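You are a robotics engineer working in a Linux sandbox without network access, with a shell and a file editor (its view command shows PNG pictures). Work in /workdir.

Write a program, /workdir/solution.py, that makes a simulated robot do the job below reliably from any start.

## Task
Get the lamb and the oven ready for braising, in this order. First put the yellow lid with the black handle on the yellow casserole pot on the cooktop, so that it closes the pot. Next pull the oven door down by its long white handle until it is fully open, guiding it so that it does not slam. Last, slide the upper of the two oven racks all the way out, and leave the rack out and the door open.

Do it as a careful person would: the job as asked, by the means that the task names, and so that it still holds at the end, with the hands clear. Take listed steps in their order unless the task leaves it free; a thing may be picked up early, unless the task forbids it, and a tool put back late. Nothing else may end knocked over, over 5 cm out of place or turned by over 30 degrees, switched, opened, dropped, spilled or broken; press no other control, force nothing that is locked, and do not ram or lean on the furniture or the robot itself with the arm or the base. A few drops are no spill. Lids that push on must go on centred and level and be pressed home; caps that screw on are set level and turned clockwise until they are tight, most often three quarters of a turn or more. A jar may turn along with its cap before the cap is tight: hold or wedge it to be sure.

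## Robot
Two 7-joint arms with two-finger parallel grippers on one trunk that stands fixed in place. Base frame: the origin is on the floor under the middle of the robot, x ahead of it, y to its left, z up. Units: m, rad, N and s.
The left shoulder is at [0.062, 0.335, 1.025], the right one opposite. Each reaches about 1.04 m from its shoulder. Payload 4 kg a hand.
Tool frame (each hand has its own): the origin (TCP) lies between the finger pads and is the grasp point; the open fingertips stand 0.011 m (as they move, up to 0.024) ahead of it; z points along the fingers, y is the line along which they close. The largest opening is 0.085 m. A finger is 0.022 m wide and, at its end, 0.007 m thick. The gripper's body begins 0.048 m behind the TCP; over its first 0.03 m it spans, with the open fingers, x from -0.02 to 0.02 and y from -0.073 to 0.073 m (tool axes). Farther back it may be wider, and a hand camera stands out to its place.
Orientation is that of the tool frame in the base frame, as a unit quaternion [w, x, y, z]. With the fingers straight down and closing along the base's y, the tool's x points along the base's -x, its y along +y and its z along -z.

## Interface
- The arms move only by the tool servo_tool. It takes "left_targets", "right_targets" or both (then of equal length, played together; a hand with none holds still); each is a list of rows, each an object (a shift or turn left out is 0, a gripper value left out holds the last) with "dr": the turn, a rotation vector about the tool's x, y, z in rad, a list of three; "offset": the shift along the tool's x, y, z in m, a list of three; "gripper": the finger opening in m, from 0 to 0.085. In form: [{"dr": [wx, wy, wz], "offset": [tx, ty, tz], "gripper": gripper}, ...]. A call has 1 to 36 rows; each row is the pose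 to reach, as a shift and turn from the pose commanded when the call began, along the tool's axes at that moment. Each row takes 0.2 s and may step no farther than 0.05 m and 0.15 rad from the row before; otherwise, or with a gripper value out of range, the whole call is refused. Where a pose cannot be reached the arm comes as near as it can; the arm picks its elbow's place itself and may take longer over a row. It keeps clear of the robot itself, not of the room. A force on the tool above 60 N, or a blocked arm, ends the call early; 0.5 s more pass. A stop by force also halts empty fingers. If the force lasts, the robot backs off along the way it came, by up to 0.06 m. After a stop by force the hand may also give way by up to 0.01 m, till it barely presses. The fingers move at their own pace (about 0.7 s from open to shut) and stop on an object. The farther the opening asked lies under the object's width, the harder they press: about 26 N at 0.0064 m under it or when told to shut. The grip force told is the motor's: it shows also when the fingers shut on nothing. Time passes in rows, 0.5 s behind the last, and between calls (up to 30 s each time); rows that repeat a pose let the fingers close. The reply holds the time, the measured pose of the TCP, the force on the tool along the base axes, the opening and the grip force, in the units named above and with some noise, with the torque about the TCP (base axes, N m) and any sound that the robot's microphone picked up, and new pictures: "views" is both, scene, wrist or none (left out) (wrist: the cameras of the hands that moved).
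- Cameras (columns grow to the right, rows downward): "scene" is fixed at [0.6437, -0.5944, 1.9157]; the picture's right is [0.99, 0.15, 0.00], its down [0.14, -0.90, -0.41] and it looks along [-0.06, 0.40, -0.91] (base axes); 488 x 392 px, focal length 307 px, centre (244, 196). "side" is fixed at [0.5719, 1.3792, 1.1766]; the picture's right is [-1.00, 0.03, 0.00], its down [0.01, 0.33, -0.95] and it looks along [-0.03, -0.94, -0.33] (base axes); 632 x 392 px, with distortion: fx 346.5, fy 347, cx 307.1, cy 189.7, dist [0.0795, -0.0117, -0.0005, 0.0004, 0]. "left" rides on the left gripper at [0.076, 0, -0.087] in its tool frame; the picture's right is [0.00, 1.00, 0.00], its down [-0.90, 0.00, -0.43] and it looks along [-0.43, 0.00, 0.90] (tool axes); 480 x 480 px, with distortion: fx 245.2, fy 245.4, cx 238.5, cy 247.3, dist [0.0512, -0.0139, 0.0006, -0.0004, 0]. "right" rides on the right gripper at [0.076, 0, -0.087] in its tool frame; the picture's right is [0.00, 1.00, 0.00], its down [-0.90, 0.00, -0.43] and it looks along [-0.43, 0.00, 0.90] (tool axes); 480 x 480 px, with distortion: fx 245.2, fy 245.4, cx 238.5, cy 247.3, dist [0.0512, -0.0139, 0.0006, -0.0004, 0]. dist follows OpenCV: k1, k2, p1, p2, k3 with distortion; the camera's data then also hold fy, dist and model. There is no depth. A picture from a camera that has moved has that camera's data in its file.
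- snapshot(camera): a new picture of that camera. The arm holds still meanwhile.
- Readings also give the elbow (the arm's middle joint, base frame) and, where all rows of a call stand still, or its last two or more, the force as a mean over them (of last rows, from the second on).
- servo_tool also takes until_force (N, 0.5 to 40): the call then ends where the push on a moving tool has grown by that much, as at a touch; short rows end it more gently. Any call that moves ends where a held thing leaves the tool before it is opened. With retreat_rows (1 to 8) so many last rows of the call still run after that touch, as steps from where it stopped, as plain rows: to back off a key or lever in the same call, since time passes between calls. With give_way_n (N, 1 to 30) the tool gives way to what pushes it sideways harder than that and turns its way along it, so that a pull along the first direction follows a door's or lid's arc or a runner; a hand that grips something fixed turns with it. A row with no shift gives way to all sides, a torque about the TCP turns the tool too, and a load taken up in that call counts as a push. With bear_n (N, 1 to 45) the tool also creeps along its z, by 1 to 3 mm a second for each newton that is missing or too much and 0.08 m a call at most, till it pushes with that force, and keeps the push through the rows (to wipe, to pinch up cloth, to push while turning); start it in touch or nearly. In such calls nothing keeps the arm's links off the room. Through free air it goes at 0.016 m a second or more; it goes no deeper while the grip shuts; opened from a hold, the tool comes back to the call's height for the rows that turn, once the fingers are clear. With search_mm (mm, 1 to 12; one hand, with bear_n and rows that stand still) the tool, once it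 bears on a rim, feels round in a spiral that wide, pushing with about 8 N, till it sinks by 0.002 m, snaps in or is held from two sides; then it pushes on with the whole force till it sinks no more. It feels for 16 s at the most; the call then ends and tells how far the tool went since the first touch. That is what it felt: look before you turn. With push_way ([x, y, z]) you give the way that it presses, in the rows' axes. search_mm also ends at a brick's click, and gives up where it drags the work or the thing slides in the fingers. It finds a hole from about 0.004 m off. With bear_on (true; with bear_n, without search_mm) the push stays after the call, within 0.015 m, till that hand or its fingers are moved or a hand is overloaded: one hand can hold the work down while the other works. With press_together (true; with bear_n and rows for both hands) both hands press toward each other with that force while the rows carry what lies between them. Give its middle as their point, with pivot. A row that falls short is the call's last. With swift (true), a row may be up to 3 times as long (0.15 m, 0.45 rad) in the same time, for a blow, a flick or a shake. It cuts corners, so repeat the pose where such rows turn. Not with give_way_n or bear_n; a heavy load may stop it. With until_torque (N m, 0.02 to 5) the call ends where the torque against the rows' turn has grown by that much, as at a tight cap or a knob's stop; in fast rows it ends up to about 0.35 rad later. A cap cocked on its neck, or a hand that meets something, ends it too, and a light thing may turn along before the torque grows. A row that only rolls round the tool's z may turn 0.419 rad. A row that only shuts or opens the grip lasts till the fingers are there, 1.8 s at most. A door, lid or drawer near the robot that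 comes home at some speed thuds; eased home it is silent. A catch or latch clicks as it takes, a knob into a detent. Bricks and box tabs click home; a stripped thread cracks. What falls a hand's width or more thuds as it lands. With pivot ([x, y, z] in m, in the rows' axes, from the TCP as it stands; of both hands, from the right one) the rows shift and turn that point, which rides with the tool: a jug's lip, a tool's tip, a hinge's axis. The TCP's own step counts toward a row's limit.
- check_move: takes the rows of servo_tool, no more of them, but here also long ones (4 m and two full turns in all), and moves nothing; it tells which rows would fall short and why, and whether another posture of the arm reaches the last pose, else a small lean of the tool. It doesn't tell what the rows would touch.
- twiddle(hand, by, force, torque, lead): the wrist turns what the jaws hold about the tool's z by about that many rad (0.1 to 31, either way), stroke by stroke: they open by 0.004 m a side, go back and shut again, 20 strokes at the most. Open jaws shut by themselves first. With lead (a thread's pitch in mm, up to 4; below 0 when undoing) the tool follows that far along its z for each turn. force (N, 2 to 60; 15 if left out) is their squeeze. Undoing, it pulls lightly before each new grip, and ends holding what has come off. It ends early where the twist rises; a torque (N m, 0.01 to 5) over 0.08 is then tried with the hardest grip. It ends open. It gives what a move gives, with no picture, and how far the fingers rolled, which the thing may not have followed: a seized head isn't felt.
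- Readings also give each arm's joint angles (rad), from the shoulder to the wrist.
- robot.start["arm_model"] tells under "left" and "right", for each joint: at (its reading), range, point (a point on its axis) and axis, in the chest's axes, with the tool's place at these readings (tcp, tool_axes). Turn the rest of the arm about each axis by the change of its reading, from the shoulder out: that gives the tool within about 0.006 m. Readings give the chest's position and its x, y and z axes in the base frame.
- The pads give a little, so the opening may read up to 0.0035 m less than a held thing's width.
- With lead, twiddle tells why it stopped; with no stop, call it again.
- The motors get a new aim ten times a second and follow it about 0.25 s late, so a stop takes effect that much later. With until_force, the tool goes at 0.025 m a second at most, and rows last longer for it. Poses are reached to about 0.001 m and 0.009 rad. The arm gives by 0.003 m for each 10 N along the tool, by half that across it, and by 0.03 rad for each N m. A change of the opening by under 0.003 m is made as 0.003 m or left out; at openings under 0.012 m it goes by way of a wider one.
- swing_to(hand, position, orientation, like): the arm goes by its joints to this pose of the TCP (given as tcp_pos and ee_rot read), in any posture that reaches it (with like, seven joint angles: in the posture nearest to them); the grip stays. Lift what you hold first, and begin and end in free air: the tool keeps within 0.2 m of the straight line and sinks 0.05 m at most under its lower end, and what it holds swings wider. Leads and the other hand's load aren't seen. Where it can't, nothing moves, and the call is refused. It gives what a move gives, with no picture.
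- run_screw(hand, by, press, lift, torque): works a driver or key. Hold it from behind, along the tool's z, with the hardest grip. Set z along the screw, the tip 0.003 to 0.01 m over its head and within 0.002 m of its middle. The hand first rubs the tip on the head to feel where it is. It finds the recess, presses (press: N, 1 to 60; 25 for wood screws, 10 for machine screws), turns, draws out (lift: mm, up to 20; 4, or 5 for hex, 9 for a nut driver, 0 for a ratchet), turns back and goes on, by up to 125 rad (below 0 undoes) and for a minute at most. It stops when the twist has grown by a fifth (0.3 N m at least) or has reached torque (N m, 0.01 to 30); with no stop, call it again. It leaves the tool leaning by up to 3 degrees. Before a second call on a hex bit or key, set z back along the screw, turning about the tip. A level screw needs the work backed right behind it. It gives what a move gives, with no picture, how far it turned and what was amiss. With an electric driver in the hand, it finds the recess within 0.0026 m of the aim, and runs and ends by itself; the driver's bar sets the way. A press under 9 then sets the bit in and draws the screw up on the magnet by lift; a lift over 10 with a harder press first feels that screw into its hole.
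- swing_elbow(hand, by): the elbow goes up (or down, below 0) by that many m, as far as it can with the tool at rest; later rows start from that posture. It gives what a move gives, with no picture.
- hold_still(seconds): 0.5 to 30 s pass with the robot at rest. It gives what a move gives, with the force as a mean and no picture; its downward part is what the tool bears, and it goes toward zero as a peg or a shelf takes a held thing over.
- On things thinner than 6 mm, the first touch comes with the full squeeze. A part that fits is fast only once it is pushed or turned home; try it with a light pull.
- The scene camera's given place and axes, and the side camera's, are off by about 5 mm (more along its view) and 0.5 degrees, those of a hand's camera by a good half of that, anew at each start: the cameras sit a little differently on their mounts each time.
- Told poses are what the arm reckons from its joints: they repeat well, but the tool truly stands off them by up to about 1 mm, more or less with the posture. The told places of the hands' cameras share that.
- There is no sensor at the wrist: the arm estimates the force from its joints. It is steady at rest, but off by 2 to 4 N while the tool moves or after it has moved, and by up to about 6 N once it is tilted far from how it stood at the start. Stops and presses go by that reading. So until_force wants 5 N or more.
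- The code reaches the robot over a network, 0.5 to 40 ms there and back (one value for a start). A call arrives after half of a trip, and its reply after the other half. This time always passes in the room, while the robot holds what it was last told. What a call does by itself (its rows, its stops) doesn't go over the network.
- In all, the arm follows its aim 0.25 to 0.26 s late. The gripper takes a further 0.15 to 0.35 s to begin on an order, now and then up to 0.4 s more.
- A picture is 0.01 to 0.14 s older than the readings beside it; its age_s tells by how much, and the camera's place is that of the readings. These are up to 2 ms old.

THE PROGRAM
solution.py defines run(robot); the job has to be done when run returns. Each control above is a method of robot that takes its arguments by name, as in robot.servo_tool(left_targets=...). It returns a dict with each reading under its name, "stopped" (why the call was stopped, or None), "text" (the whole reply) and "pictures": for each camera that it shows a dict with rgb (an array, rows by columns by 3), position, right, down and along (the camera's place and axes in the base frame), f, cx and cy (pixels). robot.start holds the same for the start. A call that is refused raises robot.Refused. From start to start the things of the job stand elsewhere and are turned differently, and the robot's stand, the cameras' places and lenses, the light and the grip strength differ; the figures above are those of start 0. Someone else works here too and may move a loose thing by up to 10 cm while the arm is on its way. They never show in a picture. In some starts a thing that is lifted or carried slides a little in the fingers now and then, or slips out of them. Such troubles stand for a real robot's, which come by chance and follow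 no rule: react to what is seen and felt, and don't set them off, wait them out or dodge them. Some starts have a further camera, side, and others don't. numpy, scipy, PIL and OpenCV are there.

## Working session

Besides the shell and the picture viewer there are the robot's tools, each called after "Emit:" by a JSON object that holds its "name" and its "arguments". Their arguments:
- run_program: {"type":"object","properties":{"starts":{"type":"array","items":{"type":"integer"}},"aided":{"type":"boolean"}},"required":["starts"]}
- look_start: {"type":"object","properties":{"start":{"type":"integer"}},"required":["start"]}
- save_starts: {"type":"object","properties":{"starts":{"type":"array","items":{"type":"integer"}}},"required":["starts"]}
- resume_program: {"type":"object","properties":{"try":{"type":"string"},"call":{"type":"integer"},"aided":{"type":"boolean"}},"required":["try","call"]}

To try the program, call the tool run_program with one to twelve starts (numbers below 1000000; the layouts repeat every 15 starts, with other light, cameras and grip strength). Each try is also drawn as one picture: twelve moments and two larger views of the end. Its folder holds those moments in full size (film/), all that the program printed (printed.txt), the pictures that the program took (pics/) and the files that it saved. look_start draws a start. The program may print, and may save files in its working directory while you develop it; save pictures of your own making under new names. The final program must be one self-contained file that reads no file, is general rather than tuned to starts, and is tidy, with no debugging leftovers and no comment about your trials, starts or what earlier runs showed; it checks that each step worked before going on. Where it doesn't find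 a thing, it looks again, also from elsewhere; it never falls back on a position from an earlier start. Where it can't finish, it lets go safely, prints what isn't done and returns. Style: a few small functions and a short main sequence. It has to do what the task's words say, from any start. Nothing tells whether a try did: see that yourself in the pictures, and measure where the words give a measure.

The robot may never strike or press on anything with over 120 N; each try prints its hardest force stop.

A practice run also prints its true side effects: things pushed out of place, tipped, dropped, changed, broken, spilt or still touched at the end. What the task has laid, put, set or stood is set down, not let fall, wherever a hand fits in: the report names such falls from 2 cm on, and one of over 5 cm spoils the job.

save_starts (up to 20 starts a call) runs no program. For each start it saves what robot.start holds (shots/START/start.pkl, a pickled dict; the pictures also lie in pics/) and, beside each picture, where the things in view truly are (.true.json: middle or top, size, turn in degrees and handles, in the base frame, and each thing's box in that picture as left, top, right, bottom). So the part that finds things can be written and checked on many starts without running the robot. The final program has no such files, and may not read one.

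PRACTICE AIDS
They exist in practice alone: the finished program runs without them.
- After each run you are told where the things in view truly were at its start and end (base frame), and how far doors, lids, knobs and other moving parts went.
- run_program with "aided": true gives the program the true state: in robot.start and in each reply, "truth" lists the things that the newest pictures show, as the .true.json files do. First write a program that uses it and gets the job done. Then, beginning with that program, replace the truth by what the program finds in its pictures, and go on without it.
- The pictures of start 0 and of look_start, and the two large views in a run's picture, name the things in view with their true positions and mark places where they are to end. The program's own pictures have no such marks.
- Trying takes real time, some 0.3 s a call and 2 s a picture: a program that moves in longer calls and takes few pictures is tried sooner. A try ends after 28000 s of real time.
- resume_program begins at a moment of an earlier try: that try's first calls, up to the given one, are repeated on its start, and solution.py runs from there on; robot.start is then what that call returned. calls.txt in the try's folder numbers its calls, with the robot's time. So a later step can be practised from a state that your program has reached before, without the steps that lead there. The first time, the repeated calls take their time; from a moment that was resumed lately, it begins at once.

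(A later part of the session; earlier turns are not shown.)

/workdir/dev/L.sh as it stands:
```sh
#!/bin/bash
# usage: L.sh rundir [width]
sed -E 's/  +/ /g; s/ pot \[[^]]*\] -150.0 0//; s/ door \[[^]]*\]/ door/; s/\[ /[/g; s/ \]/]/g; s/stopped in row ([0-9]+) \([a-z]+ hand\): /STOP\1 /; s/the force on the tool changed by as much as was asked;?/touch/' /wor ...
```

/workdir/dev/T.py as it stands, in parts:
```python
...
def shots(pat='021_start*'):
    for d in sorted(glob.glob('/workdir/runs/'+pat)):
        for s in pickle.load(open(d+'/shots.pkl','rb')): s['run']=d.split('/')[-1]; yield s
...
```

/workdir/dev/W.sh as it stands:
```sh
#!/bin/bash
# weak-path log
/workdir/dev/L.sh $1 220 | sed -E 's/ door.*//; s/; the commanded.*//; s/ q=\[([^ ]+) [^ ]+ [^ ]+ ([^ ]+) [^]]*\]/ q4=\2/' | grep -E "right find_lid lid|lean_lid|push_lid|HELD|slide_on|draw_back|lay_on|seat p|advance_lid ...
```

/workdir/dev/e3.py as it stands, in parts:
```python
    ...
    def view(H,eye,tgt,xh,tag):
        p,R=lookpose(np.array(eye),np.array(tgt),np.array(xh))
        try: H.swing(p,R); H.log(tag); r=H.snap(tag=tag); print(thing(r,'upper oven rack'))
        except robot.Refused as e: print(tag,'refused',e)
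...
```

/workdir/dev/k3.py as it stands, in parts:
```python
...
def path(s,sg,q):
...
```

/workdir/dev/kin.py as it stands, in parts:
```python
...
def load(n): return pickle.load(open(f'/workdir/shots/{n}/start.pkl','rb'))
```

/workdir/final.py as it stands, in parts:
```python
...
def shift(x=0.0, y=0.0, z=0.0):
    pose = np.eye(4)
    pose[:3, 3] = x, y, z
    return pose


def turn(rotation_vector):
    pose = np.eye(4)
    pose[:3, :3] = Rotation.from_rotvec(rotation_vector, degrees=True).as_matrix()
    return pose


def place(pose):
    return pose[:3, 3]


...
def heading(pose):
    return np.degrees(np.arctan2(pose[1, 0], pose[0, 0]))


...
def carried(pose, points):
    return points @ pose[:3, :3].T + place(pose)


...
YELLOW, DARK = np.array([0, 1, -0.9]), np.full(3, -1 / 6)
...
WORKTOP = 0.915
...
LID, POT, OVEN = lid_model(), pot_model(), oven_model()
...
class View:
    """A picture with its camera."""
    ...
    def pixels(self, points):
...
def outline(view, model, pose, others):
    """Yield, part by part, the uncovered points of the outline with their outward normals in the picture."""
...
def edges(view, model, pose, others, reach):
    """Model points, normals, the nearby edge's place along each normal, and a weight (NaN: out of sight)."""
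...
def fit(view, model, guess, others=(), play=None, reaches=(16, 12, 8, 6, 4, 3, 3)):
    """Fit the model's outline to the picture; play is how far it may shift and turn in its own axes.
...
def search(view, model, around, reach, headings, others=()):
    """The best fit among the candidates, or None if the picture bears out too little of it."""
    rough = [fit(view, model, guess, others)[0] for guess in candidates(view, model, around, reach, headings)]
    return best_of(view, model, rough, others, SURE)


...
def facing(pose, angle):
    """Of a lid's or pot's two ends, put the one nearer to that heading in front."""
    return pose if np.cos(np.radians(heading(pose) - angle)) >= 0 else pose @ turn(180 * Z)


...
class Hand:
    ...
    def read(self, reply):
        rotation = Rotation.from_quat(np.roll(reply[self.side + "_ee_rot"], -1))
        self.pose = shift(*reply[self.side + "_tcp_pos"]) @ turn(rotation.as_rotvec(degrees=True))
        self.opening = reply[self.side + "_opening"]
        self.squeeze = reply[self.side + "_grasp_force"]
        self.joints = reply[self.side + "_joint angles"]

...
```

View /workdir/runs/057_start13/film.png

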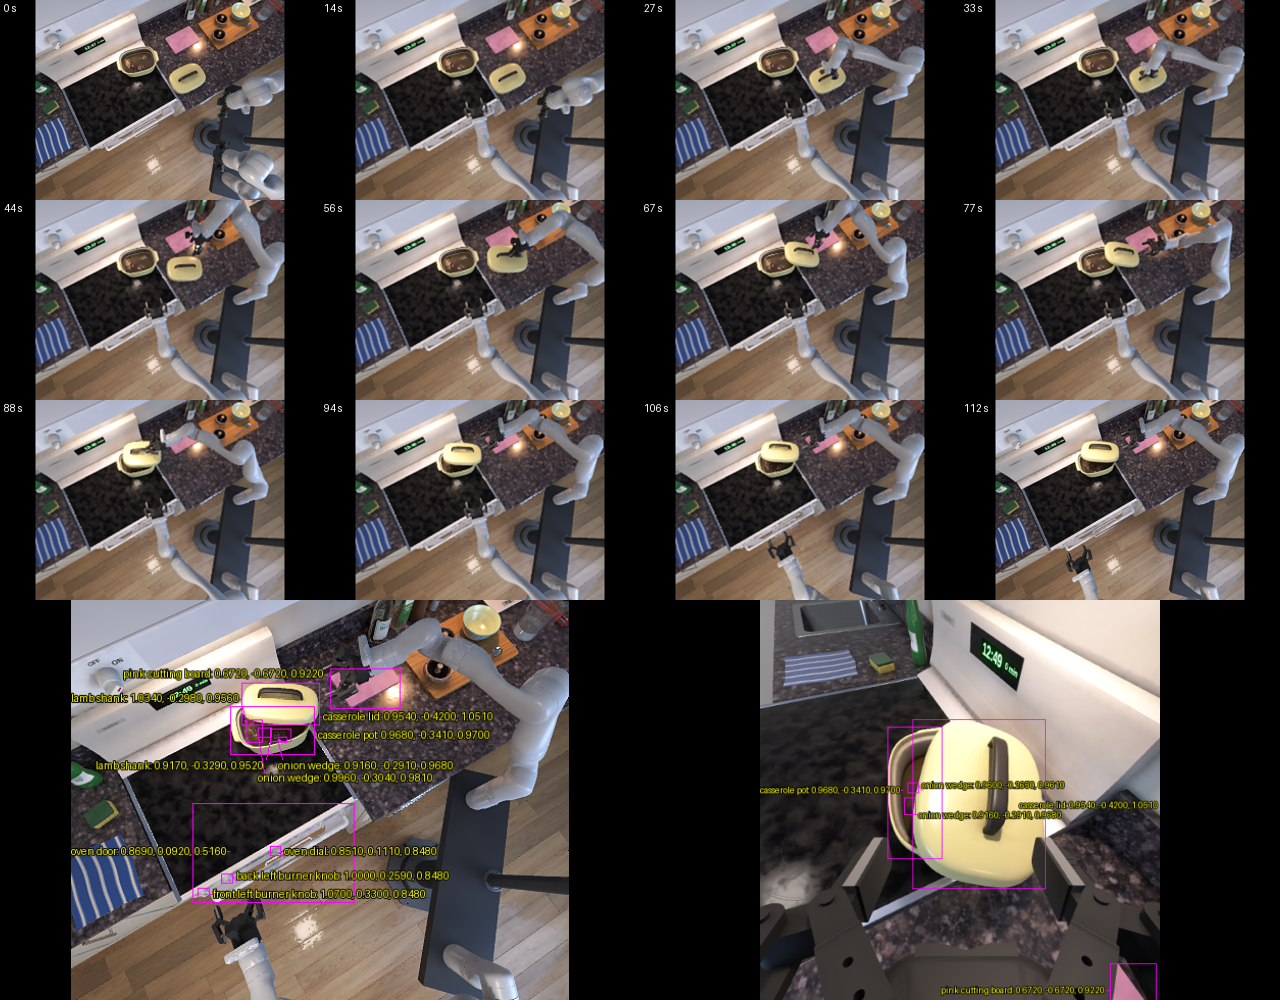

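```bash
cd /workdir && sed -n '/LOOK 2 /,/push_lid_up/p' runs/057_start13/log.txt | cut -c1-220
```

```text
   LOOK 2 left find_pot  lid [0.561, -0.337, 0.952] -138.0 0   pot [0.958, -0.344, 0.97] -150.0 0  door [0.869, 0.092, 0.516]   -0.0
       pot [ 0.9633 -0.3459  0.9226] 29.8 0.6 [0.88 0.88 0.88 0.87] 0.65
  14.1 l find_pot               p=[ 0.7504 -0.0532  1.0906] F=[ 2.4 -0.5 -1. ] op=0.0852 q=[-0.08  0.83 -0.56  1.36 -1.51  0.52  2.15] g0 
  18.8 r close_pot              p=[ 0.3634 -0.098   1.1842] F=[ 0.8  0.5 -0.6] op=0.0852 q=[ 0.78  0.17  0.18  1.23 -0.03  1.75  0.04] g0 
  20.5 r find_lid               p=[ 0.4572 -0.3004  1.2154] F=[ 1.6 -0.6  0.8] op=0.0852 q=[ 0.42  0.02  0.43  1.33 -0.09  1.54  0.3 ] g0 
  21.7 r find_lid               p=[ 0.4571 -0.2999  1.2151] F=[ 1.3 -2.1  0. ] op=0.0852 q=[ 0.42  0.02  0.42  1.33 -0.09  1.54  0.3 ] g0 
   LOOK 3 right find_lid  lid [0.561, -0.337, 0.952] -138.0 0   pot [0.958, -0.344, 0.97] -150.0 0  door [0.869, 0.092, 0.516]   -0.0
       lid [ 0.561  -0.3386  0.9147] 41.8 1.1 [0.95 0.93 0.27 0.24 0.21 0.16 0.16 0.14 0.   0.   0.   0.   0.   0.   0.  ] 0.65
   LOOK 4 left close_pot  lid [0.561, -0.337, 0.952] -138.0 0   pot [0.958, -0.344, 0.97] -150.0 0  door [0.869, 0.092, 0.516]   -0.0
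       pot [ 0.9663 -0.3641  0.907 ] 31.9 0.6 [0.64 0.46 0.39 0.33 0.24] 0.5
       lid [ 0.5646 -0.3396  0.9237] 41.9 0.5 [0.46] 0.3
  25.4 r take_lid               p=[ 0.5608 -0.339   1.0827] F=[-0.5  0.1  2.6] op=0.0852 q=[ 0.15  0.47  0.31  1.14 -0.14  1.56  0.86] g0 
   LOOK 5 right take_lid  lid [0.561, -0.337, 0.952] -138.0 0   pot [0.958, -0.344, 0.97] -150.0 0  door [0.869, 0.092, 0.516]   -0.0
       lid [ 0.5617 -0.3392  0.9164] 41.6 0.4 [0.96 0.96 0.21 0.15 0.15] 0.5
  27.0 r take_lid               p=[ 0.561  -0.3375  1.0228] F=[0.6 1.3 2.1] op=0.0852 q=[ 0.16  0.48  0.29  1.31 -0.14  1.37  0.87] g0 
   LOOK 6 right take_lid  lid [0.561, -0.337, 0.952] -138.0 0   pot [0.958, -0.344, 0.97] -150.0 0  door [0.869, 0.092, 0.516]   -0.0
       lid [ 0.561  -0.3398  0.9164] 41.5 0.7 [0.9  0.9  0.47 0.46 0.11] 0.5
  29.7 r take_lid               p=[ 0.5607 -0.3384  0.9824] F=[1.2 0.5 0.8] op=0.0852 q=[ 0.15  0.51  0.28  1.4  -0.15  1.26  0.88] g0 
  31.2 r take_lid               p=[ 0.5604 -0.338   0.9824] F=[ 0.   2.2 -1. ] op=0.0216 q=[ 0.15  0.51  0.28  1.4  -0.15  1.26  0.87] g21 
  33.0 r stand_lid              p=[ 0.5606 -0.3379  1.0075] F=[  2.7   0.5 -15.1] op=0.0216 q=[ 0.15  0.49  0.28  1.34 -0.14  1.33  0.86] g21 
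  34.3 r stand_lid              p=[ 0.5982 -0.4107  1.0064] F=[  0.7   0.8 -15.1] op=0.0216 q=[ 0.06  0.61  0.41  1.17 -0.24  1.41  0.64] g21 
  36.3 r set_down               p=[ 0.5983 -0.4107  0.9884] F=[  0.1   1.3 -12.8] op=0.0216 q=[ 0.06  0.62  0.4   1.21 -0.24  1.36  0.63] g21 stopped in row 7 (right hand): the force on the tool changed by as much as was
  38.8 r set_down               p=[ 0.5986 -0.4105  0.9871] F=[-0.1  1.5  0.6] op=0.0852 q=[ 0.06  0.62  0.4   1.21 -0.24  1.36  0.64] g0 
  39.7 r set_down               p=[ 0.5982 -0.4109  1.0674] F=[1.  0.5 0. ] op=0.0852 q=[ 0.04  0.59  0.4   1.   -0.22  1.59  0.61] g0 
  41.1 r find_lid               p=[ 0.5972 -0.4129  1.2154] F=[ 2.   0.1 -0.8] op=0.0852 q=[-0.06  0.44  0.37  0.78 -0.32  1.72  0.61] g0 
  42.4 r find_lid               p=[ 0.5983 -0.412   1.2149] F=[1.3 0.9 0.7] op=0.0852 q=[ 0.05  0.46  0.61  0.79 -0.45  1.75  0.67] g0 
   LOOK 7 right find_lid  lid [0.599, -0.41, 0.952] -162.0 0   pot [0.958, -0.344, 0.97] -150.0 0  door [0.869, 0.092, 0.516]   -0.0
       lid [ 0.5999 -0.4113  0.9152] 17.9 0.8 [0.98 0.98 0.98 0.41 0.24 0.16 0.13 0.03 0.   0.   0.   0.   0.   0.   0.  ] 0.65
   LOOK 8 left close_pot  lid [0.599, -0.41, 0.952] -162.0 0   pot [0.958, -0.344, 0.97] -150.0 0  door [0.869, 0.092, 0.516]   -0.0
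       pot [ 0.968  -0.365   0.9053] 31.9 0.6 [0.7 0.7 0.7 0.5 0.4] 0.5
       lid [ 0.6026 -0.4118  0.9234] 17.9 1.2 [0.95] 0.3
  46.0 r take_lid               p=[ 0.5411 -0.4301  1.0695] F=[ 0.7  0.9 -0.2] op=0.0852 q=[ 0.09  0.17  0.6   1.76 -0.59  0.94  1.08] g0 
   LOOK 9 right take_lid  lid [0.599, -0.41, 0.952] -162.0 0   pot [0.958, -0.344, 0.97] -150.0 0  door [0.869, 0.092, 0.516]   -0.0
       lid [ 0.5997 -0.412   0.9153] 18.0 0.7 [1.   1.   0.32 0.24 0.2 ] 0.5
  47.4 r take_lid               p=[ 0.5696 -0.4218  1.0175] F=[1.7 0.  0.5] op=0.0852 q=[ 0.06  0.28  0.55  1.8  -0.71  0.82  1.18] g0 
   LOOK 10 right take_lid  lid [0.599, -0.41, 0.952] -162.0 0   pot [0.958, -0.344, 0.97] -150.0 0  door [0.869, 0.092, 0.516]   -0.0
       lid [ 0.5996 -0.4126  0.9159] 18.0 0.6 [0.99 0.99 0.09 0.   0.  ] 0.5
  50.0 r take_lid               p=[ 0.5891 -0.4164  0.9831] F=[ 0.7 -1.6  2.3] op=0.0852 q=[ 0.06  0.36  0.54  1.82 -0.81  0.75  1.26] g0 
  52.1 r take_lid               p=[ 0.588  -0.414   0.9831] F=[0.3 2.  0.6] op=0.0216 q=[ 0.06  0.36  0.53  1.82 -0.81  0.75  1.26] g21 
  56.4 r lean_lid_on_pot        p=[ 0.5888 -0.4165  1.1532] F=[  1.5  -0.7 -15.8] op=0.0219 q=[ 0.12  0.23  0.61  1.42 -0.52  1.18  0.87] g21 
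  61.5 r lean_lid_on_pot        p=[ 0.7642 -0.4653  1.068 ] F=[ -0.1  -2.  -11.2] op=0.0228 q=[-0.09  0.74  0.59  0.9  -0.81  1.27  0.95] g21 
  62.9 r lean_lid_on_pot        p=[ 0.7633 -0.4656  1.067 ] F=[ 0.1  0.2 -5.8] op=0.0228 q=[-0.1   0.73  0.58  0.93 -0.81  1.24  0.97] g20 stopped in row 4 (right hand): the force on the tool changed by as much as was as
  65.3 r lean_lid_on_pot        p=[ 0.7633 -0.4653  1.0653] F=[ 0.5  0.5 -0.2] op=0.0852 q=[-0.09  0.74  0.58  0.92 -0.8   1.25  0.96] g0 
  66.0 r set_down               p=[ 0.7633 -0.4654  1.0653] F=[ 0.6  0.4 -0.1] op=0.0852 q=[-0.09  0.74  0.58  0.92 -0.8   1.25  0.96] g0 
  67.1 r set_down               p=[ 0.7357 -0.4765  1.1365] F=[ 0.2 -0.4  0.9] op=0.0852 q=[-0.14  0.67  0.58  0.8  -0.77  1.41  0.89] g0 
  68.6 r find_lid               p=[ 0.7841 -0.4325  1.1797] F=[ 0.6 -1.7  0.3] op=0.0852 q=[-0.16  0.51  0.39  1.27 -1.23  0.9   1.37] g0 
  69.4 r find_lid               p=[ 0.7833 -0.4319  1.1801] F=[ 1.  -0.3  1.1] op=0.0852 q=[-0.18  0.51  0.35  1.27 -1.21  0.88  1.36] g0 
   LOOK 11 right find_lid  lid [0.783, -0.453, 1.021] -160.0 26   pot [0.958, -0.344, 0.97] -150.0 0  door [0.869, 0.092, 0.516]   -0.0
       lid [ 1.0346 -0.3955  0.9261] 43.0 5.8 [0.45 0.43 0.36 0.08 0.06 0.03 0.01 0.   0.   0.   0.   0.   0.   0.   0.  ] 0.65
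   LOOK 12 scene find_lid  lid [0.783, -0.453, 1.021] -160.0 26   pot [0.958, -0.344, 0.97] -150.0 0  door [0.869, 0.092, 0.516]   -0.0
       lid [ 0.793  -0.4566  0.9797] 20.5 26.1 [0.88 0.88 0.86 0.86 0.86 0.86 0.86 0.86 0.7  0.69 0.68 0.67 0.67 0.67 0.6 ] 0.65
   LOOK 13 left close_pot  lid [0.783, -0.453, 1.021] -160.0 26   pot [0.958, -0.344, 0.97] -150.0 0  door [0.869, 0.092, 0.516]   -0.0
       pot [ 0.9687 -0.3656  0.9048] 32.0 0.4 [0.75 0.45 0.34 0.3  0.3 ] 0.5
       lid [ 0.7982 -0.4604  0.988 ] 21.1 25.4 [0.59] 0.3
  74.8 r take_lid               p=[ 0.6344 -0.5242  1.0221] F=[-1.  -2.  -0.5] op=0.0852 q=[-0.67  0.77  0.23  1.94 -1.91  1.5   2.59] g0 
   LOOK 14 right take_lid  lid [0.783, -0.453, 1.021] -160.0 26   pot [0.958, -0.344, 0.97] -150.0 0  door [0.869, 0.092, 0.516]   -0.0
       lid [ 0.797  -0.445   0.9903] 20.7 27.0 [0.92 0.86 0.72 0.67 0.31] 0.5
  76.7 r take_lid               p=[ 0.6396 -0.52    1.0322] F=[ 0.3 -1.  -0.6] op=0.0852 q=[-0.66  0.76  0.22  1.91 -1.89  1.5   2.52] g0 
   LOOK 15 right take_lid  lid [0.783, -0.453, 1.021] -160.0 26   pot [0.958, -0.344, 0.97] -150.0 0  door [0.869, 0.092, 0.516]   -0.0
       lid [ 0.7975 -0.4449  0.9905] 20.7 26.8 [0.97 0.51 0.45 0.4  0.  ] 0.5
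  78.1 r take_lid               p=[ 0.695  -0.4952  1.0285] F=[-0.1 -1.8  0.5] op=0.0852 q=[-0.57  0.8   0.18  1.82 -1.99  1.4   2.48] g0 
   LOOK 16 right take_lid  lid [0.783, -0.453, 1.021] -160.0 26   pot [0.958, -0.344, 0.97] -150.0 0  door [0.869, 0.092, 0.516]   -0.0
       lid [ 0.7973 -0.4452  0.9903] 20.6 26.7 [1.   0.58 0.34 0.21 0.  ] 0.5
  80.7 r take_lid               p=[ 0.7313 -0.4782  1.0257] F=[ 1.4 -1.  -0.6] op=0.0852 q=[-0.51  0.82  0.17  1.76 -2.04  1.33  2.45] g0 
  82.6 r take_lid               p=[ 0.7309 -0.4778  1.0266] F=[-1.   0.9  1.2] op=0.0219 q=[-0.51  0.82  0.17  1.76 -2.04  1.33  2.45] g21 
  88.3 r push_lid_up            p=[ 0.8875 -0.4068  1.0931] F=[-1.7 -4.2 -2.6] op=0.0219 q=[-0.11  0.79  0.38  1.06 -1.34  0.79  1.37] g21 
```

```bash
cd /workdir && for s in 29 8; do dev/W.sh 057_start$s 150; done; python3 dev/G.py '057*'
```

```text
 LOOK 3 right find_lid lid [0.491, -0.386, 0.952] -120.0 0
 36.5 r set_down p=[0.5493 -0.442 0.9862] F=[-0.3 -0.8 -12.7] op=0.0216 q4=1.4 g20 STOP8 touch the 
 LOOK 7 right find_lid lid [0.548, -0.442, 0.952] -162.0 0
 55.6 r lean_lid_on_pot p=[0.5373 -0.443 1.1515] F=[-0.3 2.4 -17.2] op=0.022 q4=1.52 g20 
 60.8 r lean_lid_on_pot p=[0.7084 -0.4675 1.0785] F=[-1.8 2.8 -14.2] op=0.022 q4=1.14 g20 
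 62.7 r lean_lid_on_pot p=[0.7076 -0.4678 1.0624] F=[-2.4 1.7 -9.6] op=0.022 q4=1.19 g20 STOP7 touch the 
 64.5 r lean_lid_on_pot p=[0.707 -0.4675 1.0628] F=[-0.8 1.8 1.5] op=0.0853 q4=1.2 g0 
 LOOK 11 right find_lid lid [0.729, -0.459, 1.013] -162.0 29
 87.8 r push_lid_up p=[0.8344 -0.4122 1.0984] F=[0.5 2.7 -11.] op=0.022 q4=1.31 g20 
 89.4 r set_down p=[0.8334 -0.4142 1.0954] F=[2.4 1.9 -3.9] op=0.022 q4=1.33 g20 STOP5 touch the 
 LOOK 17 right find_lid lid [0.877, -0.399, 1.061] -163.0 2
 LOOK 21 left advance_lid lid [0.877, -0.399, 1.061] -163.0 2
 HELD off [-49.9 2.8 -0.6] [-0.1 1.6 -12.9] aim-pot [4.7 -1.7 -0.6] aimz 1.8
 105.0 r slide_on p=[0.8745 -0.3997 1.0907] F=[-2.3 5.6 -8.8] op=0.022 q4=1.18 g20 
 LOOK 22 left slide_on lid [0.895, -0.392, 1.061] -161.0 1
 HELD off [-30. 0.9 0.3] [-0.1 1.3 -11.] aim-pot [4.2 -2.1 -0.2] aimz 1.0
 106.3 r slide_on p=[0.8894 -0.3889 1.0909] F=[-8.2 8. -7.6] op=0.022 q4=1.13 g20 
 108.6 r seat p=[0.8998 -0.39 1.0907] F=[-2. 1. 1.3] op=0.022 q4=0.9 g20 
 HELD off [-2.2 0.1 -1.1] [0.4 0.2 -0.9] aim-pot [3.1 -0.4 1.6] aimz 2.7
 112.3 r seat p=[0.9031 -0.3899 1.0906] F=[3. 1.2 2.2] op=0.022 q4=0.87 g20 
 HELD off [1.2 -1.1 -1.] [0.4 0. -1.] aim-pot [2.8 -0.2 1.9] aimz 2.6
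 116.0 r seat p=[0.9028 -0.3907 1.0887] F=[4.5 0.7 2.7] op=0.022 q4=0.85 g20 
 HELD off [0.5 -3.6 -3.] [-0.4 0. -0.1] aim-pot [2.9 0.5 1.6] aimz 2.5
 119.7 r seat p=[0.9016 -0.3889 1.0892] F=[4.4 1. 1.4] op=0.022 q4=0.86 g19 
 121.5 r set_down p=[0.9016 -0.389 1.0886] F=[1.2 3.3 1.9] op=0.022 q4=0.89 g20 STOP6 touch the 
 LOOK 26 right find_lid lid [0.92, -0.377, 1.058] -149.0 0
 CLOSES True [0.9 -2.1 0.9] [-0.5 0.1 -0.9]
 LOOK 3 right find_lid lid [0.388, -0.37, 0.952] 134.0 0
 LOOK 5 right find_lid lid [0.388, -0.37, 0.952] 134.0 0
 45.4 r set_down p=[0.5867 -0.4083 0.9832] F=[0.1 -0.3 -12.5] op=0.0216 q4=1.26 g20 STOP9 touch the 
 LOOK 9 right find_lid lid [0.592, -0.406, 0.952] -162.0 0
 66.5 r lean_lid_on_pot p=[0.5763 -0.4068 1.154] F=[2.2 1.3 -15.7] op=0.0216 q4=1.45 g20 
 71.4 r lean_lid_on_pot p=[0.7459 -0.4358 1.0846] F=[2.2 1.3 -14.1] op=0.022 q4=1.01 g21 
 74.0 r lean_lid_on_pot p=[0.7451 -0.4364 1.0541] F=[-3.2 0.9 -9.8] op=0.022 q4=1.11 g20 STOP10 touch the
 76.2 r lean_lid_on_pot p=[0.7455 -0.4359 1.0521] F=[1.5 -0.1 -1.9] op=0.0848 q4=1.1 g0 
 LOOK 13 right find_lid lid [0.771, -0.426, 1.014] -162.0 30
 95.4 r push_lid_up p=[0.7335 -0.4482 1.0665] F=[2. -0.8 -4.6] op=0.0 q4=1.8 g17 STOP9 the held thing left the tool
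 LOOK 19 right find_lid lid [0.778, -0.424, 1.015] -161.0 30
 119.5 r push_lid_up p=[0.8695 -0.3797 1.0983] F=[-1.1 0.9 -13.4] op=0.022 q4=1.19 g21 
 121.3 r set_down p=[0.869 -0.3827 1.0904] F=[2.1 0.1 -6.8] op=0.022 q4=1.22 g21 STOP6 touch the 
 LOOK 25 right find_lid lid [0.92, -0.366, 1.062] -162.0 0
 LOOK 29 left advance_lid lid [0.92, -0.365, 1.062] -162.0 0
 HELD off [-43.4 -2. -0.3] [-0.3 0.1 -12.5] aim-pot [0.4 -3.5 -7.3] aimz -1.6
 137.1 r slide_on p=[0.9071 -0.3685 1.0878] F=[1.1 1.8 -13.9] op=0.022 q4=1.08 g21 
 LOOK 30 left slide_on lid [0.932, -0.36, 1.062] -162.0 0
 HELD off [-30.2 -3.4 -0.1] [-0.3 0.1 -11.8] aim-pot [0.1 -2.7 -6.7] aimz -1.3
 138.4 r slide_on p=[0.9243 -0.3597 1.088] F=[2.1 0. -12.7] op=0.022 q4=1. g21 
 140.7 r seat p=[0.9337 -0.3557 1.0874] F=[4. -2.5 -1.2] op=0.022 q4=0.76 g21 
 HELD off [-0.2 -0.5 -2.3] [0.4 0.2 -1.4] aim-pot [-0.7 -2.6 -4.1] aimz 0.7
 144.5 r seat p=[0.935 -0.3558 1.0858] F=[4.4 0.2 -2.7] op=0.022 q4=0.72 g21 
 HELD off [1.5 -1.1 -3.1] [-0.2 0.1 -0.5] aim-pot [-1.3 -2.3 -3.9] aimz -0.1
 148.3 r seat p=[0.9349 -0.3569 1.0862] F=[5.6 1.4 -3.1] op=0.022 q4=0.71 g21 
 HELD off [0.8 -2.6 -3.2] [-0.2 -0. -0.2] aim-pot [-1.3 -1.8 -3.4] aimz 0.4
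 152.1 r seat p=[0.9343 -0.3555 1.087] F=[4.8 0.8 -1.1] op=0.022 q4=0.72 g21 
 154.1 r set_down p=[0.9339 -0.3554 1.0862] F=[2.5 2.3 -1.8] op=0.022 q4=0.78 g21 STOP7 touch the 
 LOOK 34 right find_lid lid [0.956, -0.341, 1.058] -150.0 0
 CLOSES True [0.5 -1.3 0.2] [-0.3 0.1 -1.]
057_start8 pot1 |S x-15 z32 g21 |P x-59 z-5 g21 DROP |P x-62 z-4 g20 |P x-26 z26 g21 (-43,-2 p0 T0) lF2 (-30,-3 p0 T0) lF2 eF3 (-0,-0 p0 T1) eF4 (2,-1 p0 T0) eF6 (1,-3 p-0 T0) eF5 True
057_start13 pot10 |S x-12 z31 g21 |P x-57 z6 g21
057_start29 pot2 |S x-10 z31 g19 |P x-57 z2 g20 |P x-22 z30 g20 (-50,3 p2 T2) lF-1 (-30,1 p1 T1) lF-5 eF-2 (-2,0 p0 T1) eF3 (1,-1 p0 T1) eF4 (0,-4 p0 T0) eF4 True
057_start37 pot0 |S x-21 z28 g29 DROP |S x-21 z28 g29 (-347,116 p-3 T4 x-23 z29) (-186,-4 p-5 T5) lF-1 (-29,-3 p-0 T0) lF-1 eF0 True
057_start38 pot0 |S x-25 z28 g22 (-344,122 p0 T0 x-24 z30) (-188,-2 p-2 T2) lF1 (-29,-4 p-0 T0) lF-1 eF3 (-1,2 p0 T1) eF4 True
057_start39 pot1 |S x-26 z28 g27 (-354,128 p2 T2 x-25 z29) (-190,0 p-0 T1) lF2 (-29,-4 p-0 T0) lF-4 eF4 (-1,2 p-0 T1) eF2 True
057_start41 pot0 |S x-24 z28 g40 (-341,131 p-1 T1 x-25 z29) (-189,-8 p-3 T3) lF-3 (-29,0 p0 T0) lF-3 eF-5 (-2,-1 p0 T1) eF0 True
057_start43 pot0 |S x-24 z28 g42 (-340,134 p0 T0 x-24 z29) (-192,-7 p-2 T2) lF-3 (-29,1 p0 T0) lF-5 eF-4 True
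```

```bash
cd /workdir && ls dev && cat dev/M.py | head -60
```

```text
B.sh
G.py
H.py
L.sh
M.py
S.py
T.py
W.sh
a.png
base.py
c1.py
c2.py
c3.py
c4.py
c5.py
c6.py
c7.py
c8.py
cam.py
da.png
da.py
dbg.py
e1.py
e10.py
e11.py
e12.py
e13.py
e14.py
e2.py
e3.py
e4.py
e5.py
e6.py
e7.py
e8.py
e9.py
grip.py
k1.py
k2.py
k3.py
k4.py
kin.py
m_left.png
m_right.png
m_scene.png
m_side.png
mont.py
shape.py
srs.py
summ.py
t1.py
t2.py
t3.py
t4.py
t5.py
v1.py
v2.py
x1.py
x10.py
x2.py
x3.py
x4.py
x5.py
x6.py
x7.py
x8.py
x9.py
import re,glob,sys,numpy as np
D={}
for d in sorted(sum((glob.glob('/workdir/runs/'+p) for p in sys.argv[1:]),[])):
    try: log=open(d+'/log.txt').read().split('\n')
    except: continue
    for l in log:
        m=re.search(r'LOOK (\d+) (\w+) (\w+)',l)
        if m: n,cam,tag=m.groups()
        m=re.match(r'\s+(lid|pot|oven) \[[^\]]*\] \S+ \S+ \[([^\]]*)\] (\S+)',l)
        if m: D.setdefault((tag,cam,m[1],m[3]),[]).append((float(m[2].split()[0]),d.split('/')[-1]+':'+n))
for k,v in sorted(D.items()):
    v.sort(); s=np.array([a for a,_ in v]); ok=[x for x in v if x[0]>=float(k[3])]; bad=[x for x in v if x[0]<float(k[3])]
    print(k,len(v),'med %.2f'%np.median(s),'lowest ok',ok[:3],'missed',len(bad),bad[-3:])
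```

```bash
cd /workdir && cat > dev/O.py <<'E'
import sys,pickle,numpy as np,cv2
sys.path.insert(0,'/workdir')
import final as F
from final import *
def truth(sh,name):
    for t in sh['truth'] or []:
        if t['name']==name: return t
def potpose(t): return facing(shift(*t['centre'][:2],WORKTOP)@turn(t['yaw']*Z),0)
def view_of(sh):
    p=dict(sh['pic'])
    if sh['cam']!='scene': p['position']=p['position']+sh.get('err',0)*np.array(p['along'])
    return View(p,sh['cam']!='scene')
def draw(img,view,model,pose,col,k=2,others=()):
    for _,pts,_n in outline(view,model,pose,others):
        for u,v in view.pixels(carried(pose,pts)): cv2.circle(img,(int((u+.5)*k),int((v+.5)*k)),1,col,-1)
if __name__=='__main__':
    S=pickle.load(open(f'/workdir/runs/{sys.argv[1]}/shots.pkl','rb')); sh=S[int(sys.argv[2])]
    v=view_of(sh); k=3
    img=cv2.resize(sh['pic']['rgb'][:,:,::-1].copy(),None,fx=k,fy=k,interpolation=cv2.INTER_CUBIC)
    T=potpose(truth(sh,'casserole pot')); draw(img,v,POT,T,(0,255,0),k)
    g=shift(*map(float,sys.argv[3:6]))@turn(float(sys.argv[6])*Z); draw(img,v,POT,g,(0,0,255),k)
    p,s=fit(v,POT,T); print(place(p),heading(p),s); draw(img,v,POT,p,(255,0,0),k)
    cv2.imwrite('/workdir/dev/a.png',img[100:900,200:1300])
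E
python3 dev/O.py 057_start13 4 0.9663 -0.3641 0.907 31.9
```

```text
[ 0.96455766 -0.3601517   0.91051267] 31.473210930142088 0.4673913043478261
```

View /workdir/dev/a.png

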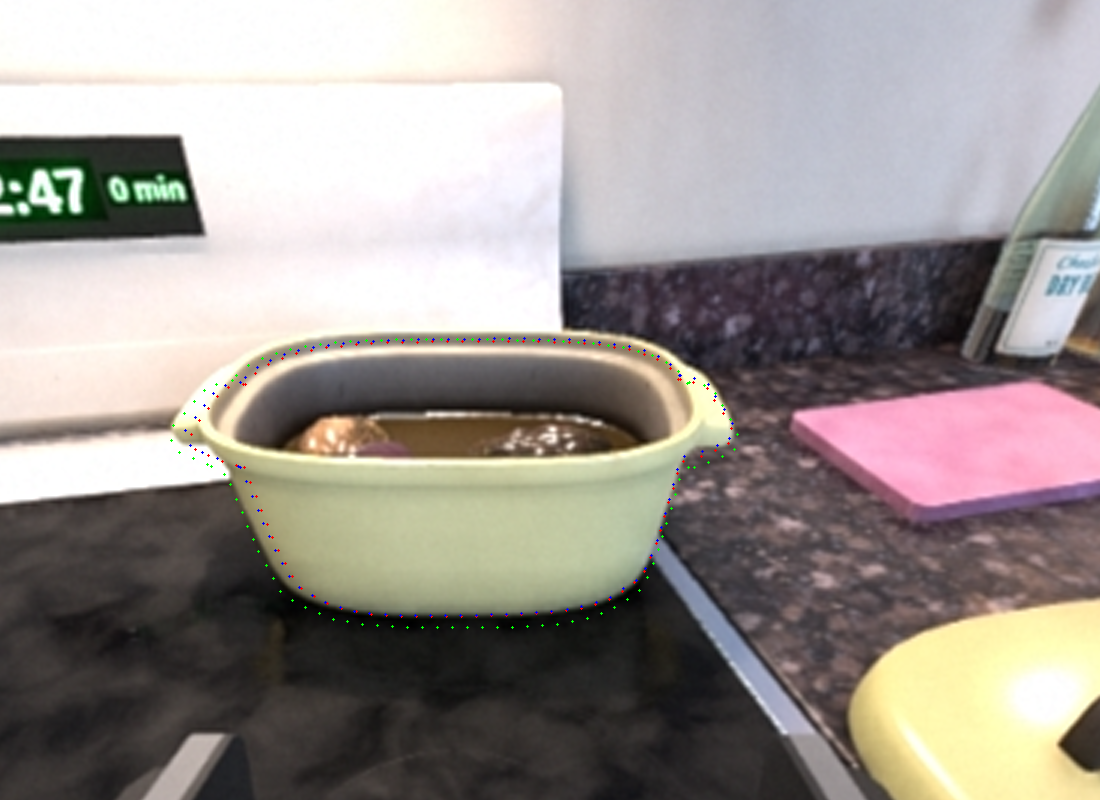

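```bash
cd /workdir && cat > dev/O2.py <<'E'
import sys; sys.path.insert(0,'/workdir/dev')
from O import *
S=pickle.load(open(f'/workdir/runs/{sys.argv[1]}/shots.pkl','rb')); sh=S[int(sys.argv[2])]
v=view_of(sh); k=3
T=potpose(truth(sh,'casserole pot'))
R=(16,12,8,6,4,3,3)
for n in range(1,8):
    p,s=fit(v,POT,T,reaches=R[:n]); print(R[:n],place(p).round(4),round(heading(p),1),round(s,2))
for dz in (0.003,0.005,0.007):
  for R in ((16,12,8,6,4,3,3),(8,6,4,3,3),(4,3,3)):
    p,s=fit(v,POT,shift(z=dz)@T,reaches=R); print(dz,R,place(p).round(4),round(heading(p),1),round(s,2))
sh_=v.rgb@YELLOW
img=cv2.resize(np.clip(sh_*2+30,0,255).astype(np.uint8),None,fx=k,fy=k,interpolation=cv2.INTER_CUBIC); img=cv2.cvtColor(img,cv2.COLOR_GRAY2BGR)
pose=shift(z=0.005)@T
for reach,col in ((16,(0,0,255)),(4,(0,255,0))):
    pts,nr,tg,w=edges(v,POT,pose,(),reach)
    px=v.pixels(carried(pose,pts)); e=px+nr*(tg-np.sum(px*nr,1))[:,None]
    for (u,vv),ww in zip(e,w):
        if ww>0.3: cv2.circle(img,(int((u+.5)*k),int((vv+.5)*k)),2,col,-1)
cv2.imwrite('/workdir/dev/a.png',img[300:800,300:1000])
E
python3 dev/O2.py 057_start13 4
```

```text
(16,) [ 0.9634 -0.3558  0.9127] 32.8 0.45
(16, 12) [ 0.9636 -0.3564  0.9124] 32.6 0.46
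(16, 12, 8) [ 0.9641 -0.3577  0.9115] 32.4 0.45
(16, 12, 8, 6) [ 0.9644 -0.3588  0.9109] 32.1 0.45
(16, 12, 8, 6, 4) [ 0.9646 -0.3595  0.9106] 31.9 0.45
(16, 12, 8, 6, 4, 3) [ 0.9647 -0.3602  0.9105] 31.6 0.46
(16, 12, 8, 6, 4, 3, 3) [ 0.9646 -0.3602  0.9105] 31.5 0.47
0.003 (16, 12, 8, 6, 4, 3, 3) [ 0.9616 -0.3497  0.9197] 30.7 0.79
0.003 (8, 6, 4, 3, 3) [ 0.961  -0.3481  0.9215] 30.2 0.85
0.003 (4, 3, 3) [ 0.9611 -0.3482  0.9214] 30.3 0.85
0.005 (16, 12, 8, 6, 4, 3, 3) [ 0.961  -0.348   0.9215] 30.2 0.85
0.005 (8, 6, 4, 3, 3) [ 0.961  -0.348   0.9215] 30.2 0.85
0.005 (4, 3, 3) [ 0.961  -0.3481  0.9215] 30.2 0.86
0.007 (16, 12, 8, 6, 4, 3, 3) [ 0.961  -0.348   0.9215] 30.2 0.86
0.007 (8, 6, 4, 3, 3) [ 0.961  -0.348   0.9215] 30.1 0.86
0.007 (4, 3, 3) [ 0.9609 -0.3478  0.9217] 29.8 0.84
```

View /workdir/dev/a.png

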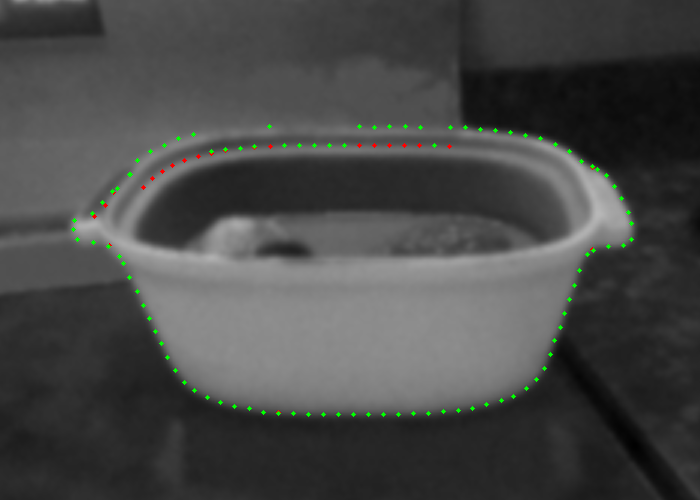

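```bash
cd /workdir && cat > dev/P.py <<'E'
import re,glob,sys,numpy as np
rows=[]
for d in sorted(sum((glob.glob('/workdir/runs/'+p) for p in sys.argv[1:]),[])):
    try: log=open(d+'/log.txt').read().split('\n')
    except: continue
    T=None; E=[]
    for l in log:
        m=re.search(r'LOOK (\d+) (\w+) (\w+)',l)
        if m:
            n,cam,tag=m.groups(); t=re.search(r'pot \[([^\]]*)\]',l); T=np.array(eval('['+t[1]+']')) if t else None
        m=re.match(r'\s+pot \[([^\]]*)\] (\S+) \S+ \[([^\]]*)\] (\S+)',l)
        if m and T is not None and tag!='find_pot':
            p=np.array(m[1].split(),float); e=p[:2]-T[:2]; c,s=np.cos(np.pi/6),np.sin(np.pi/6)
            E.append((1000*(e[0]*c+e[1]*s),1000*(-e[0]*s+e[1]*c),1000*(p[2]-.915),float(m[3].split()[0])))
    if E:
        E=np.array(E); print(d.split('/')[-1],'x %.0f..%.0f'%(E[:,0].min(),E[:,0].max()),'y',np.round(E[:,1]).astype(int),'z %.0f..%.0f'%(E[:,2].min(),E[:,2].max()),'s %.2f..%.2f'%(E[:,3].min(),E[:,3].max()))
E
python3 dev/P.py '04*' '05*' | cut -c1-170
```

```text
042_start29 x -2..-2 y [6 7 7 7 7 7 7 7 7 7 7 7 7 7 7 7 7 7 7 7 7 7 7 7 7 7 7 7 7 7 6 7 7 7 7 7 7
 7 7 7 7 7 7 7 7 7 7 7 7 7 7 7 7 7 7 7 7 7 7 7 7 7 7 7 7 7 7 7 7 7 7 7 7 7
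 7 7 7 7 7 7] z 3..4 s 0.82..0.85
042_start32 x 4..4 y [ 0  0  0  0 -2 -2 -3 -4 -3] z -4..-1 s 0.78..0.89
042_start34 x -4..-3 y [-2 -1 -1 -1 -1 -2 -4 -2] z -1..3 s 0.84..0.90
042_start51 x -1..-1 y [2 2 2 2 1 1] z -0..1 s 0.83..0.88
042_start62 x -1..-1 y [-2 -1 -2 -1 -1 -2 -3 -2] z -1..1 s 0.75..0.86
042_start68 x -3..-2 y [-2 -1 -1 -1 -2 -4 -2] z -1..3 s 0.82..0.91
042_start72 x -2..-2 y [-3 -2 -2 -2 -2 -3] z 2..3 s 0.84..0.87
042_start9 x -2..-1 y [5 6 7 6 6 7 6 5 5] z 5..8 s 0.81..0.85
046_start13 x -0..2 y [-7 -5 -6 -5 -5 -4 -5 -5 -5 -3 -4 -3 -2 -2 -2 -3 -4 -5 -4 -4 -4 -4 -4 -4
 -4 -4 -4 -3 -4 -5 -4 -5 -4 -5 -5 -5 -5 -5 -6 -5 -5 -5 -5 -5 -5 -5 -5 -5
 -6 -5 -5 -6 -5 -4 -4 -6 -5 -6 -5 -6 -6 -6 -5 -5 -5 -5 -5 -5 -5 -5 -5 -6
 -5 -5 -5 -5 -5 -5 -5 -5] z 5..8 s 0.79..0.90
046_start2 x 0..1 y [-2 -3 -2 -1 -2 -1 -2 -1 -2 -2 -2 -2 -2 -2 -2 -2 -3 -4 -6 -5] z -3..1 s 0.79..0.89
046_start29 x -4..-2 y [ 6  7  8  9  8  9  9  8  9 10 10 10 10 10  8  9  8  9  9  8  7  7  7  7
  7  7  7  7  7  7  8  7  7  7  7  7  7  8  8  8  8  8  8  8  8  8  8  8
  8  8  7  7  8  8  8  7  8  7  7  8  7  7  8  8  8  8  8  7  8  8  7  8
  8  8  8  8  8  7  7  7  7  7  7  7  7  7  7  7  7  7  7  7  7  7  7  7
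  7  7  7  7  7  7  7  7  7  7  7  7  7  7  7  7  7  7  7  7] z 3..5 s 0.71..0.86
046_start8 x -4..-2 y [4 5 7 7 5 6 6 6 5 6 6 7 6 6 6 7 8 6 6 6 7 6 6 6 6 6 7 6 7 7 7 7 7 6 5 7 6
 7 6 6 6 6 6 6 6 6 6 7 6 7 7 7 7 6 7 6 7 6 7 6 6 7 7 5 6 6 5 6 7 6 5 6 6 7
 5 6 5 5 5 5] z 5..7 s 0.76..0.87
047_start13 x 0..1 y [-6 -5 -5 -5 -6 -5 -6 -6] z 5..6 s 0.84..0.92
047_start29 x -3..-2 y [6 6 7 7 7 6 6 5 4 5] z 1..4 s 0.80..0.85
048_start2 x 0..1 y [-2 -2 -2 -2 -3 -4 -4 -4] z -2..0 s 0.81..0.88
048_start62 x -1..-1 y [-2 -1 -1 -1 -2 -2 -2] z -0..1 s 0.80..0.86
048_start8 x -3..-2 y [4 5 6 6 5 5 5 5 4 5] z 5..6 s 0.78..0.86
048_start9 x -1..-1 y [5 6 6 6 6 6 5 4 3 5] z 5..8 s 0.79..0.85
049_start25 x -3..-2 y [-1 -2 -2 -2 -3 -4 -2] z -3..-1 s 0.83..0.91
049_start26 x -1..-1 y [-1 -1 -1 -2 -2 -4 -3] z -5..-2 s 0.84..0.93
049_start27 x -1..-1 y [ 0  0  1  0 -1 -2 -1] z 2..4 s 0.77..0.87
049_start28 x -3..-2 y [3 3 3 3 2 1 1] z -0..2 s 0.79..0.88
049_start29 x -2..-2 y [6 7 7 7 6 5 4 4 4 6] z 0..3 s 0.82..0.86
049_start31 x -0..1 y [2 2 2 3 3 1 1] z 4..6 s 0.75..0.86
049_start33 x -1..-1 y [3 4 4 4 4 4] z 2..3 s 0.83..0.86
049_start36 x -1..-0 y [2 2 2 1 1 0] z -0..1 s 0.81..0.88
049_start37 x -1..-1 y [ 0  0  0  0  0  0  0  0  0  0  0  0  0  0  0 -2 -2 -1] z -1..2 s 0.82..0.88
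050_start28 x -255..-3 y [  2   3   3   2 -94] z 1..2 s 0.22..0.83
050_start32 x 3..5 y [ 0  0  0  0 -1 -2 -3 -2 -3 -4 -4 -4 -4 -3 -3 -3 -4 -4 -3 -4 -4 -4 -3 -3
 -4 -4 -4 -4 -4 -4 -4 -4 -4 -3 -4 -3 -4 -4 -5 -4 -4] z -5..-1 s 0.75..0.89
050_start34 x -4..-3 y [-1 -1 -1 -1 -1 -1 -1 -4 -3] z 0..3 s 0.76..0.89
050_start37 x -2..-1 y [ 0  0  0  0  1 -1 -2 -2] z -1..2 s 0.76..0.89
052_start32 x 4..5 y [-3 -3 -1 -3 -3 -2 -3 -4 -5 -5 -2 -5 -3 -6 -2 -4 -4 -4 -5 -6 -4 -4 -5 -5] z -6..-3 s 0.78..0.93
054_start32 x 4..5 y [-3 -2 -1 -1 -4] z -5..-2 s 0.73..0.89
055_start28 x -3..-2 y [3 2 3 2 3 2 3 2 1 1 0 0] z -2..2 s 0.79..0.89
055_start31 x 0..1 y [1 2 2 2 2 2 1] z 4..6 s 0.83..0.86
055_start32 x 4..5 y [ 0 -3  0  0  0  0  0 -2 -3 -3] z -5..-1 s 0.80..0.89
055_start34 x -3..-3 y [-2 -1 -1 -1 -1 -1 -2 -3 -2] z -0..3 s 0.81..0.94
055_start36 x -1..-0 y [1 1 2 1 2 1 2 2 1 1 0] z -1..2 s 0.82..0.90
055_start37 x -1..-1 y [ 0  0  0  0  0  0  1  0  0 -2 -3 -2] z -2..2 s 0.82..0.93
056_start35 x 1..2 y [3 4 4 4 4 3 2] z 9..12 s 0.84..0.89
056_start37 x -2..-0 y [ 0  0  0  0 -2 -2 -3 -2 -4 -3 -3 -2 -2] z -2..2 s 0.84..0.90
056_start38 x -0..1 y [ 0  0  0  0 -2 -3 -3] z -1..3 s 0.84..0.89
056_start39 x -4..-3 y [4 4 4 4 3 2 1] z -2..1 s 0.84..0.88
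056_start40 x -2..-1 y [-1 -1  0 -1 -2 -3 -2] z -0..3 s 0.85..0.91
056_start41 x -4..-3 y [-5 -4 -5 -4 -6 -6 -6] z -1..2 s 0.86..0.95
056_start42 x -4..-3 y [ 2  2  2  2  0 -1 -1] z -3..1 s 0.79..0.91
056_start43 x 1..2 y [-4 -4 -4 -4 -6 -7 -7] z -6..-3 s 0.81..0.89
056_start44 x 3..4 y [-4 -3 -3 -3 -3 -5 -6 -5] z 0..3 s 0.84..0.88
056_start45 x 2..3 y [-1 -1 -1 -1 -2 -3] z -10..-8 s 0.83..0.88
056_start46 x -2..-1 y [2 2 2 2 1 1 1] z -2..-1 s 0.82..0.88
056_start48 x 3..3 y [2 2 2 2 1 0] z 0..2 s 0.80..0.86
057_start13 x -3..-0 y [-22 -23 -24 -21 -16] z -10..-4 s 0.47..0.75
057_start29 x -3..-2 y [6 6 7 7 6 5 5 4 5 4] z 1..4 s 0.81..0.89
057_start37 x -1..-1 y [ 0  0  0  0  0 -2 -2] z -1..2 s 0.84..0.90
057_start38 x -0..0 y [ 0  0  1  0 -1 -2 -2] z -1..2 s 0.84..0.90
057_start39 x -3..-3 y [4 4 4 4 3 3 2] z -1..1 s 0.82..0.89
057_start41 x -4..-3 y [-4 -4 -5 -5 -6 -6 -6] z -1..2 s 0.85..0.94
057_start43 x 1..1 y [-6 -5 -4 -4 -5 -6] z -5..-2 s 0.80..0.85
057_start8 x -3..-2 y [5 5 6 5 6 5 5 5 4 4 4] z 4..6 s 0.78..0.88
```

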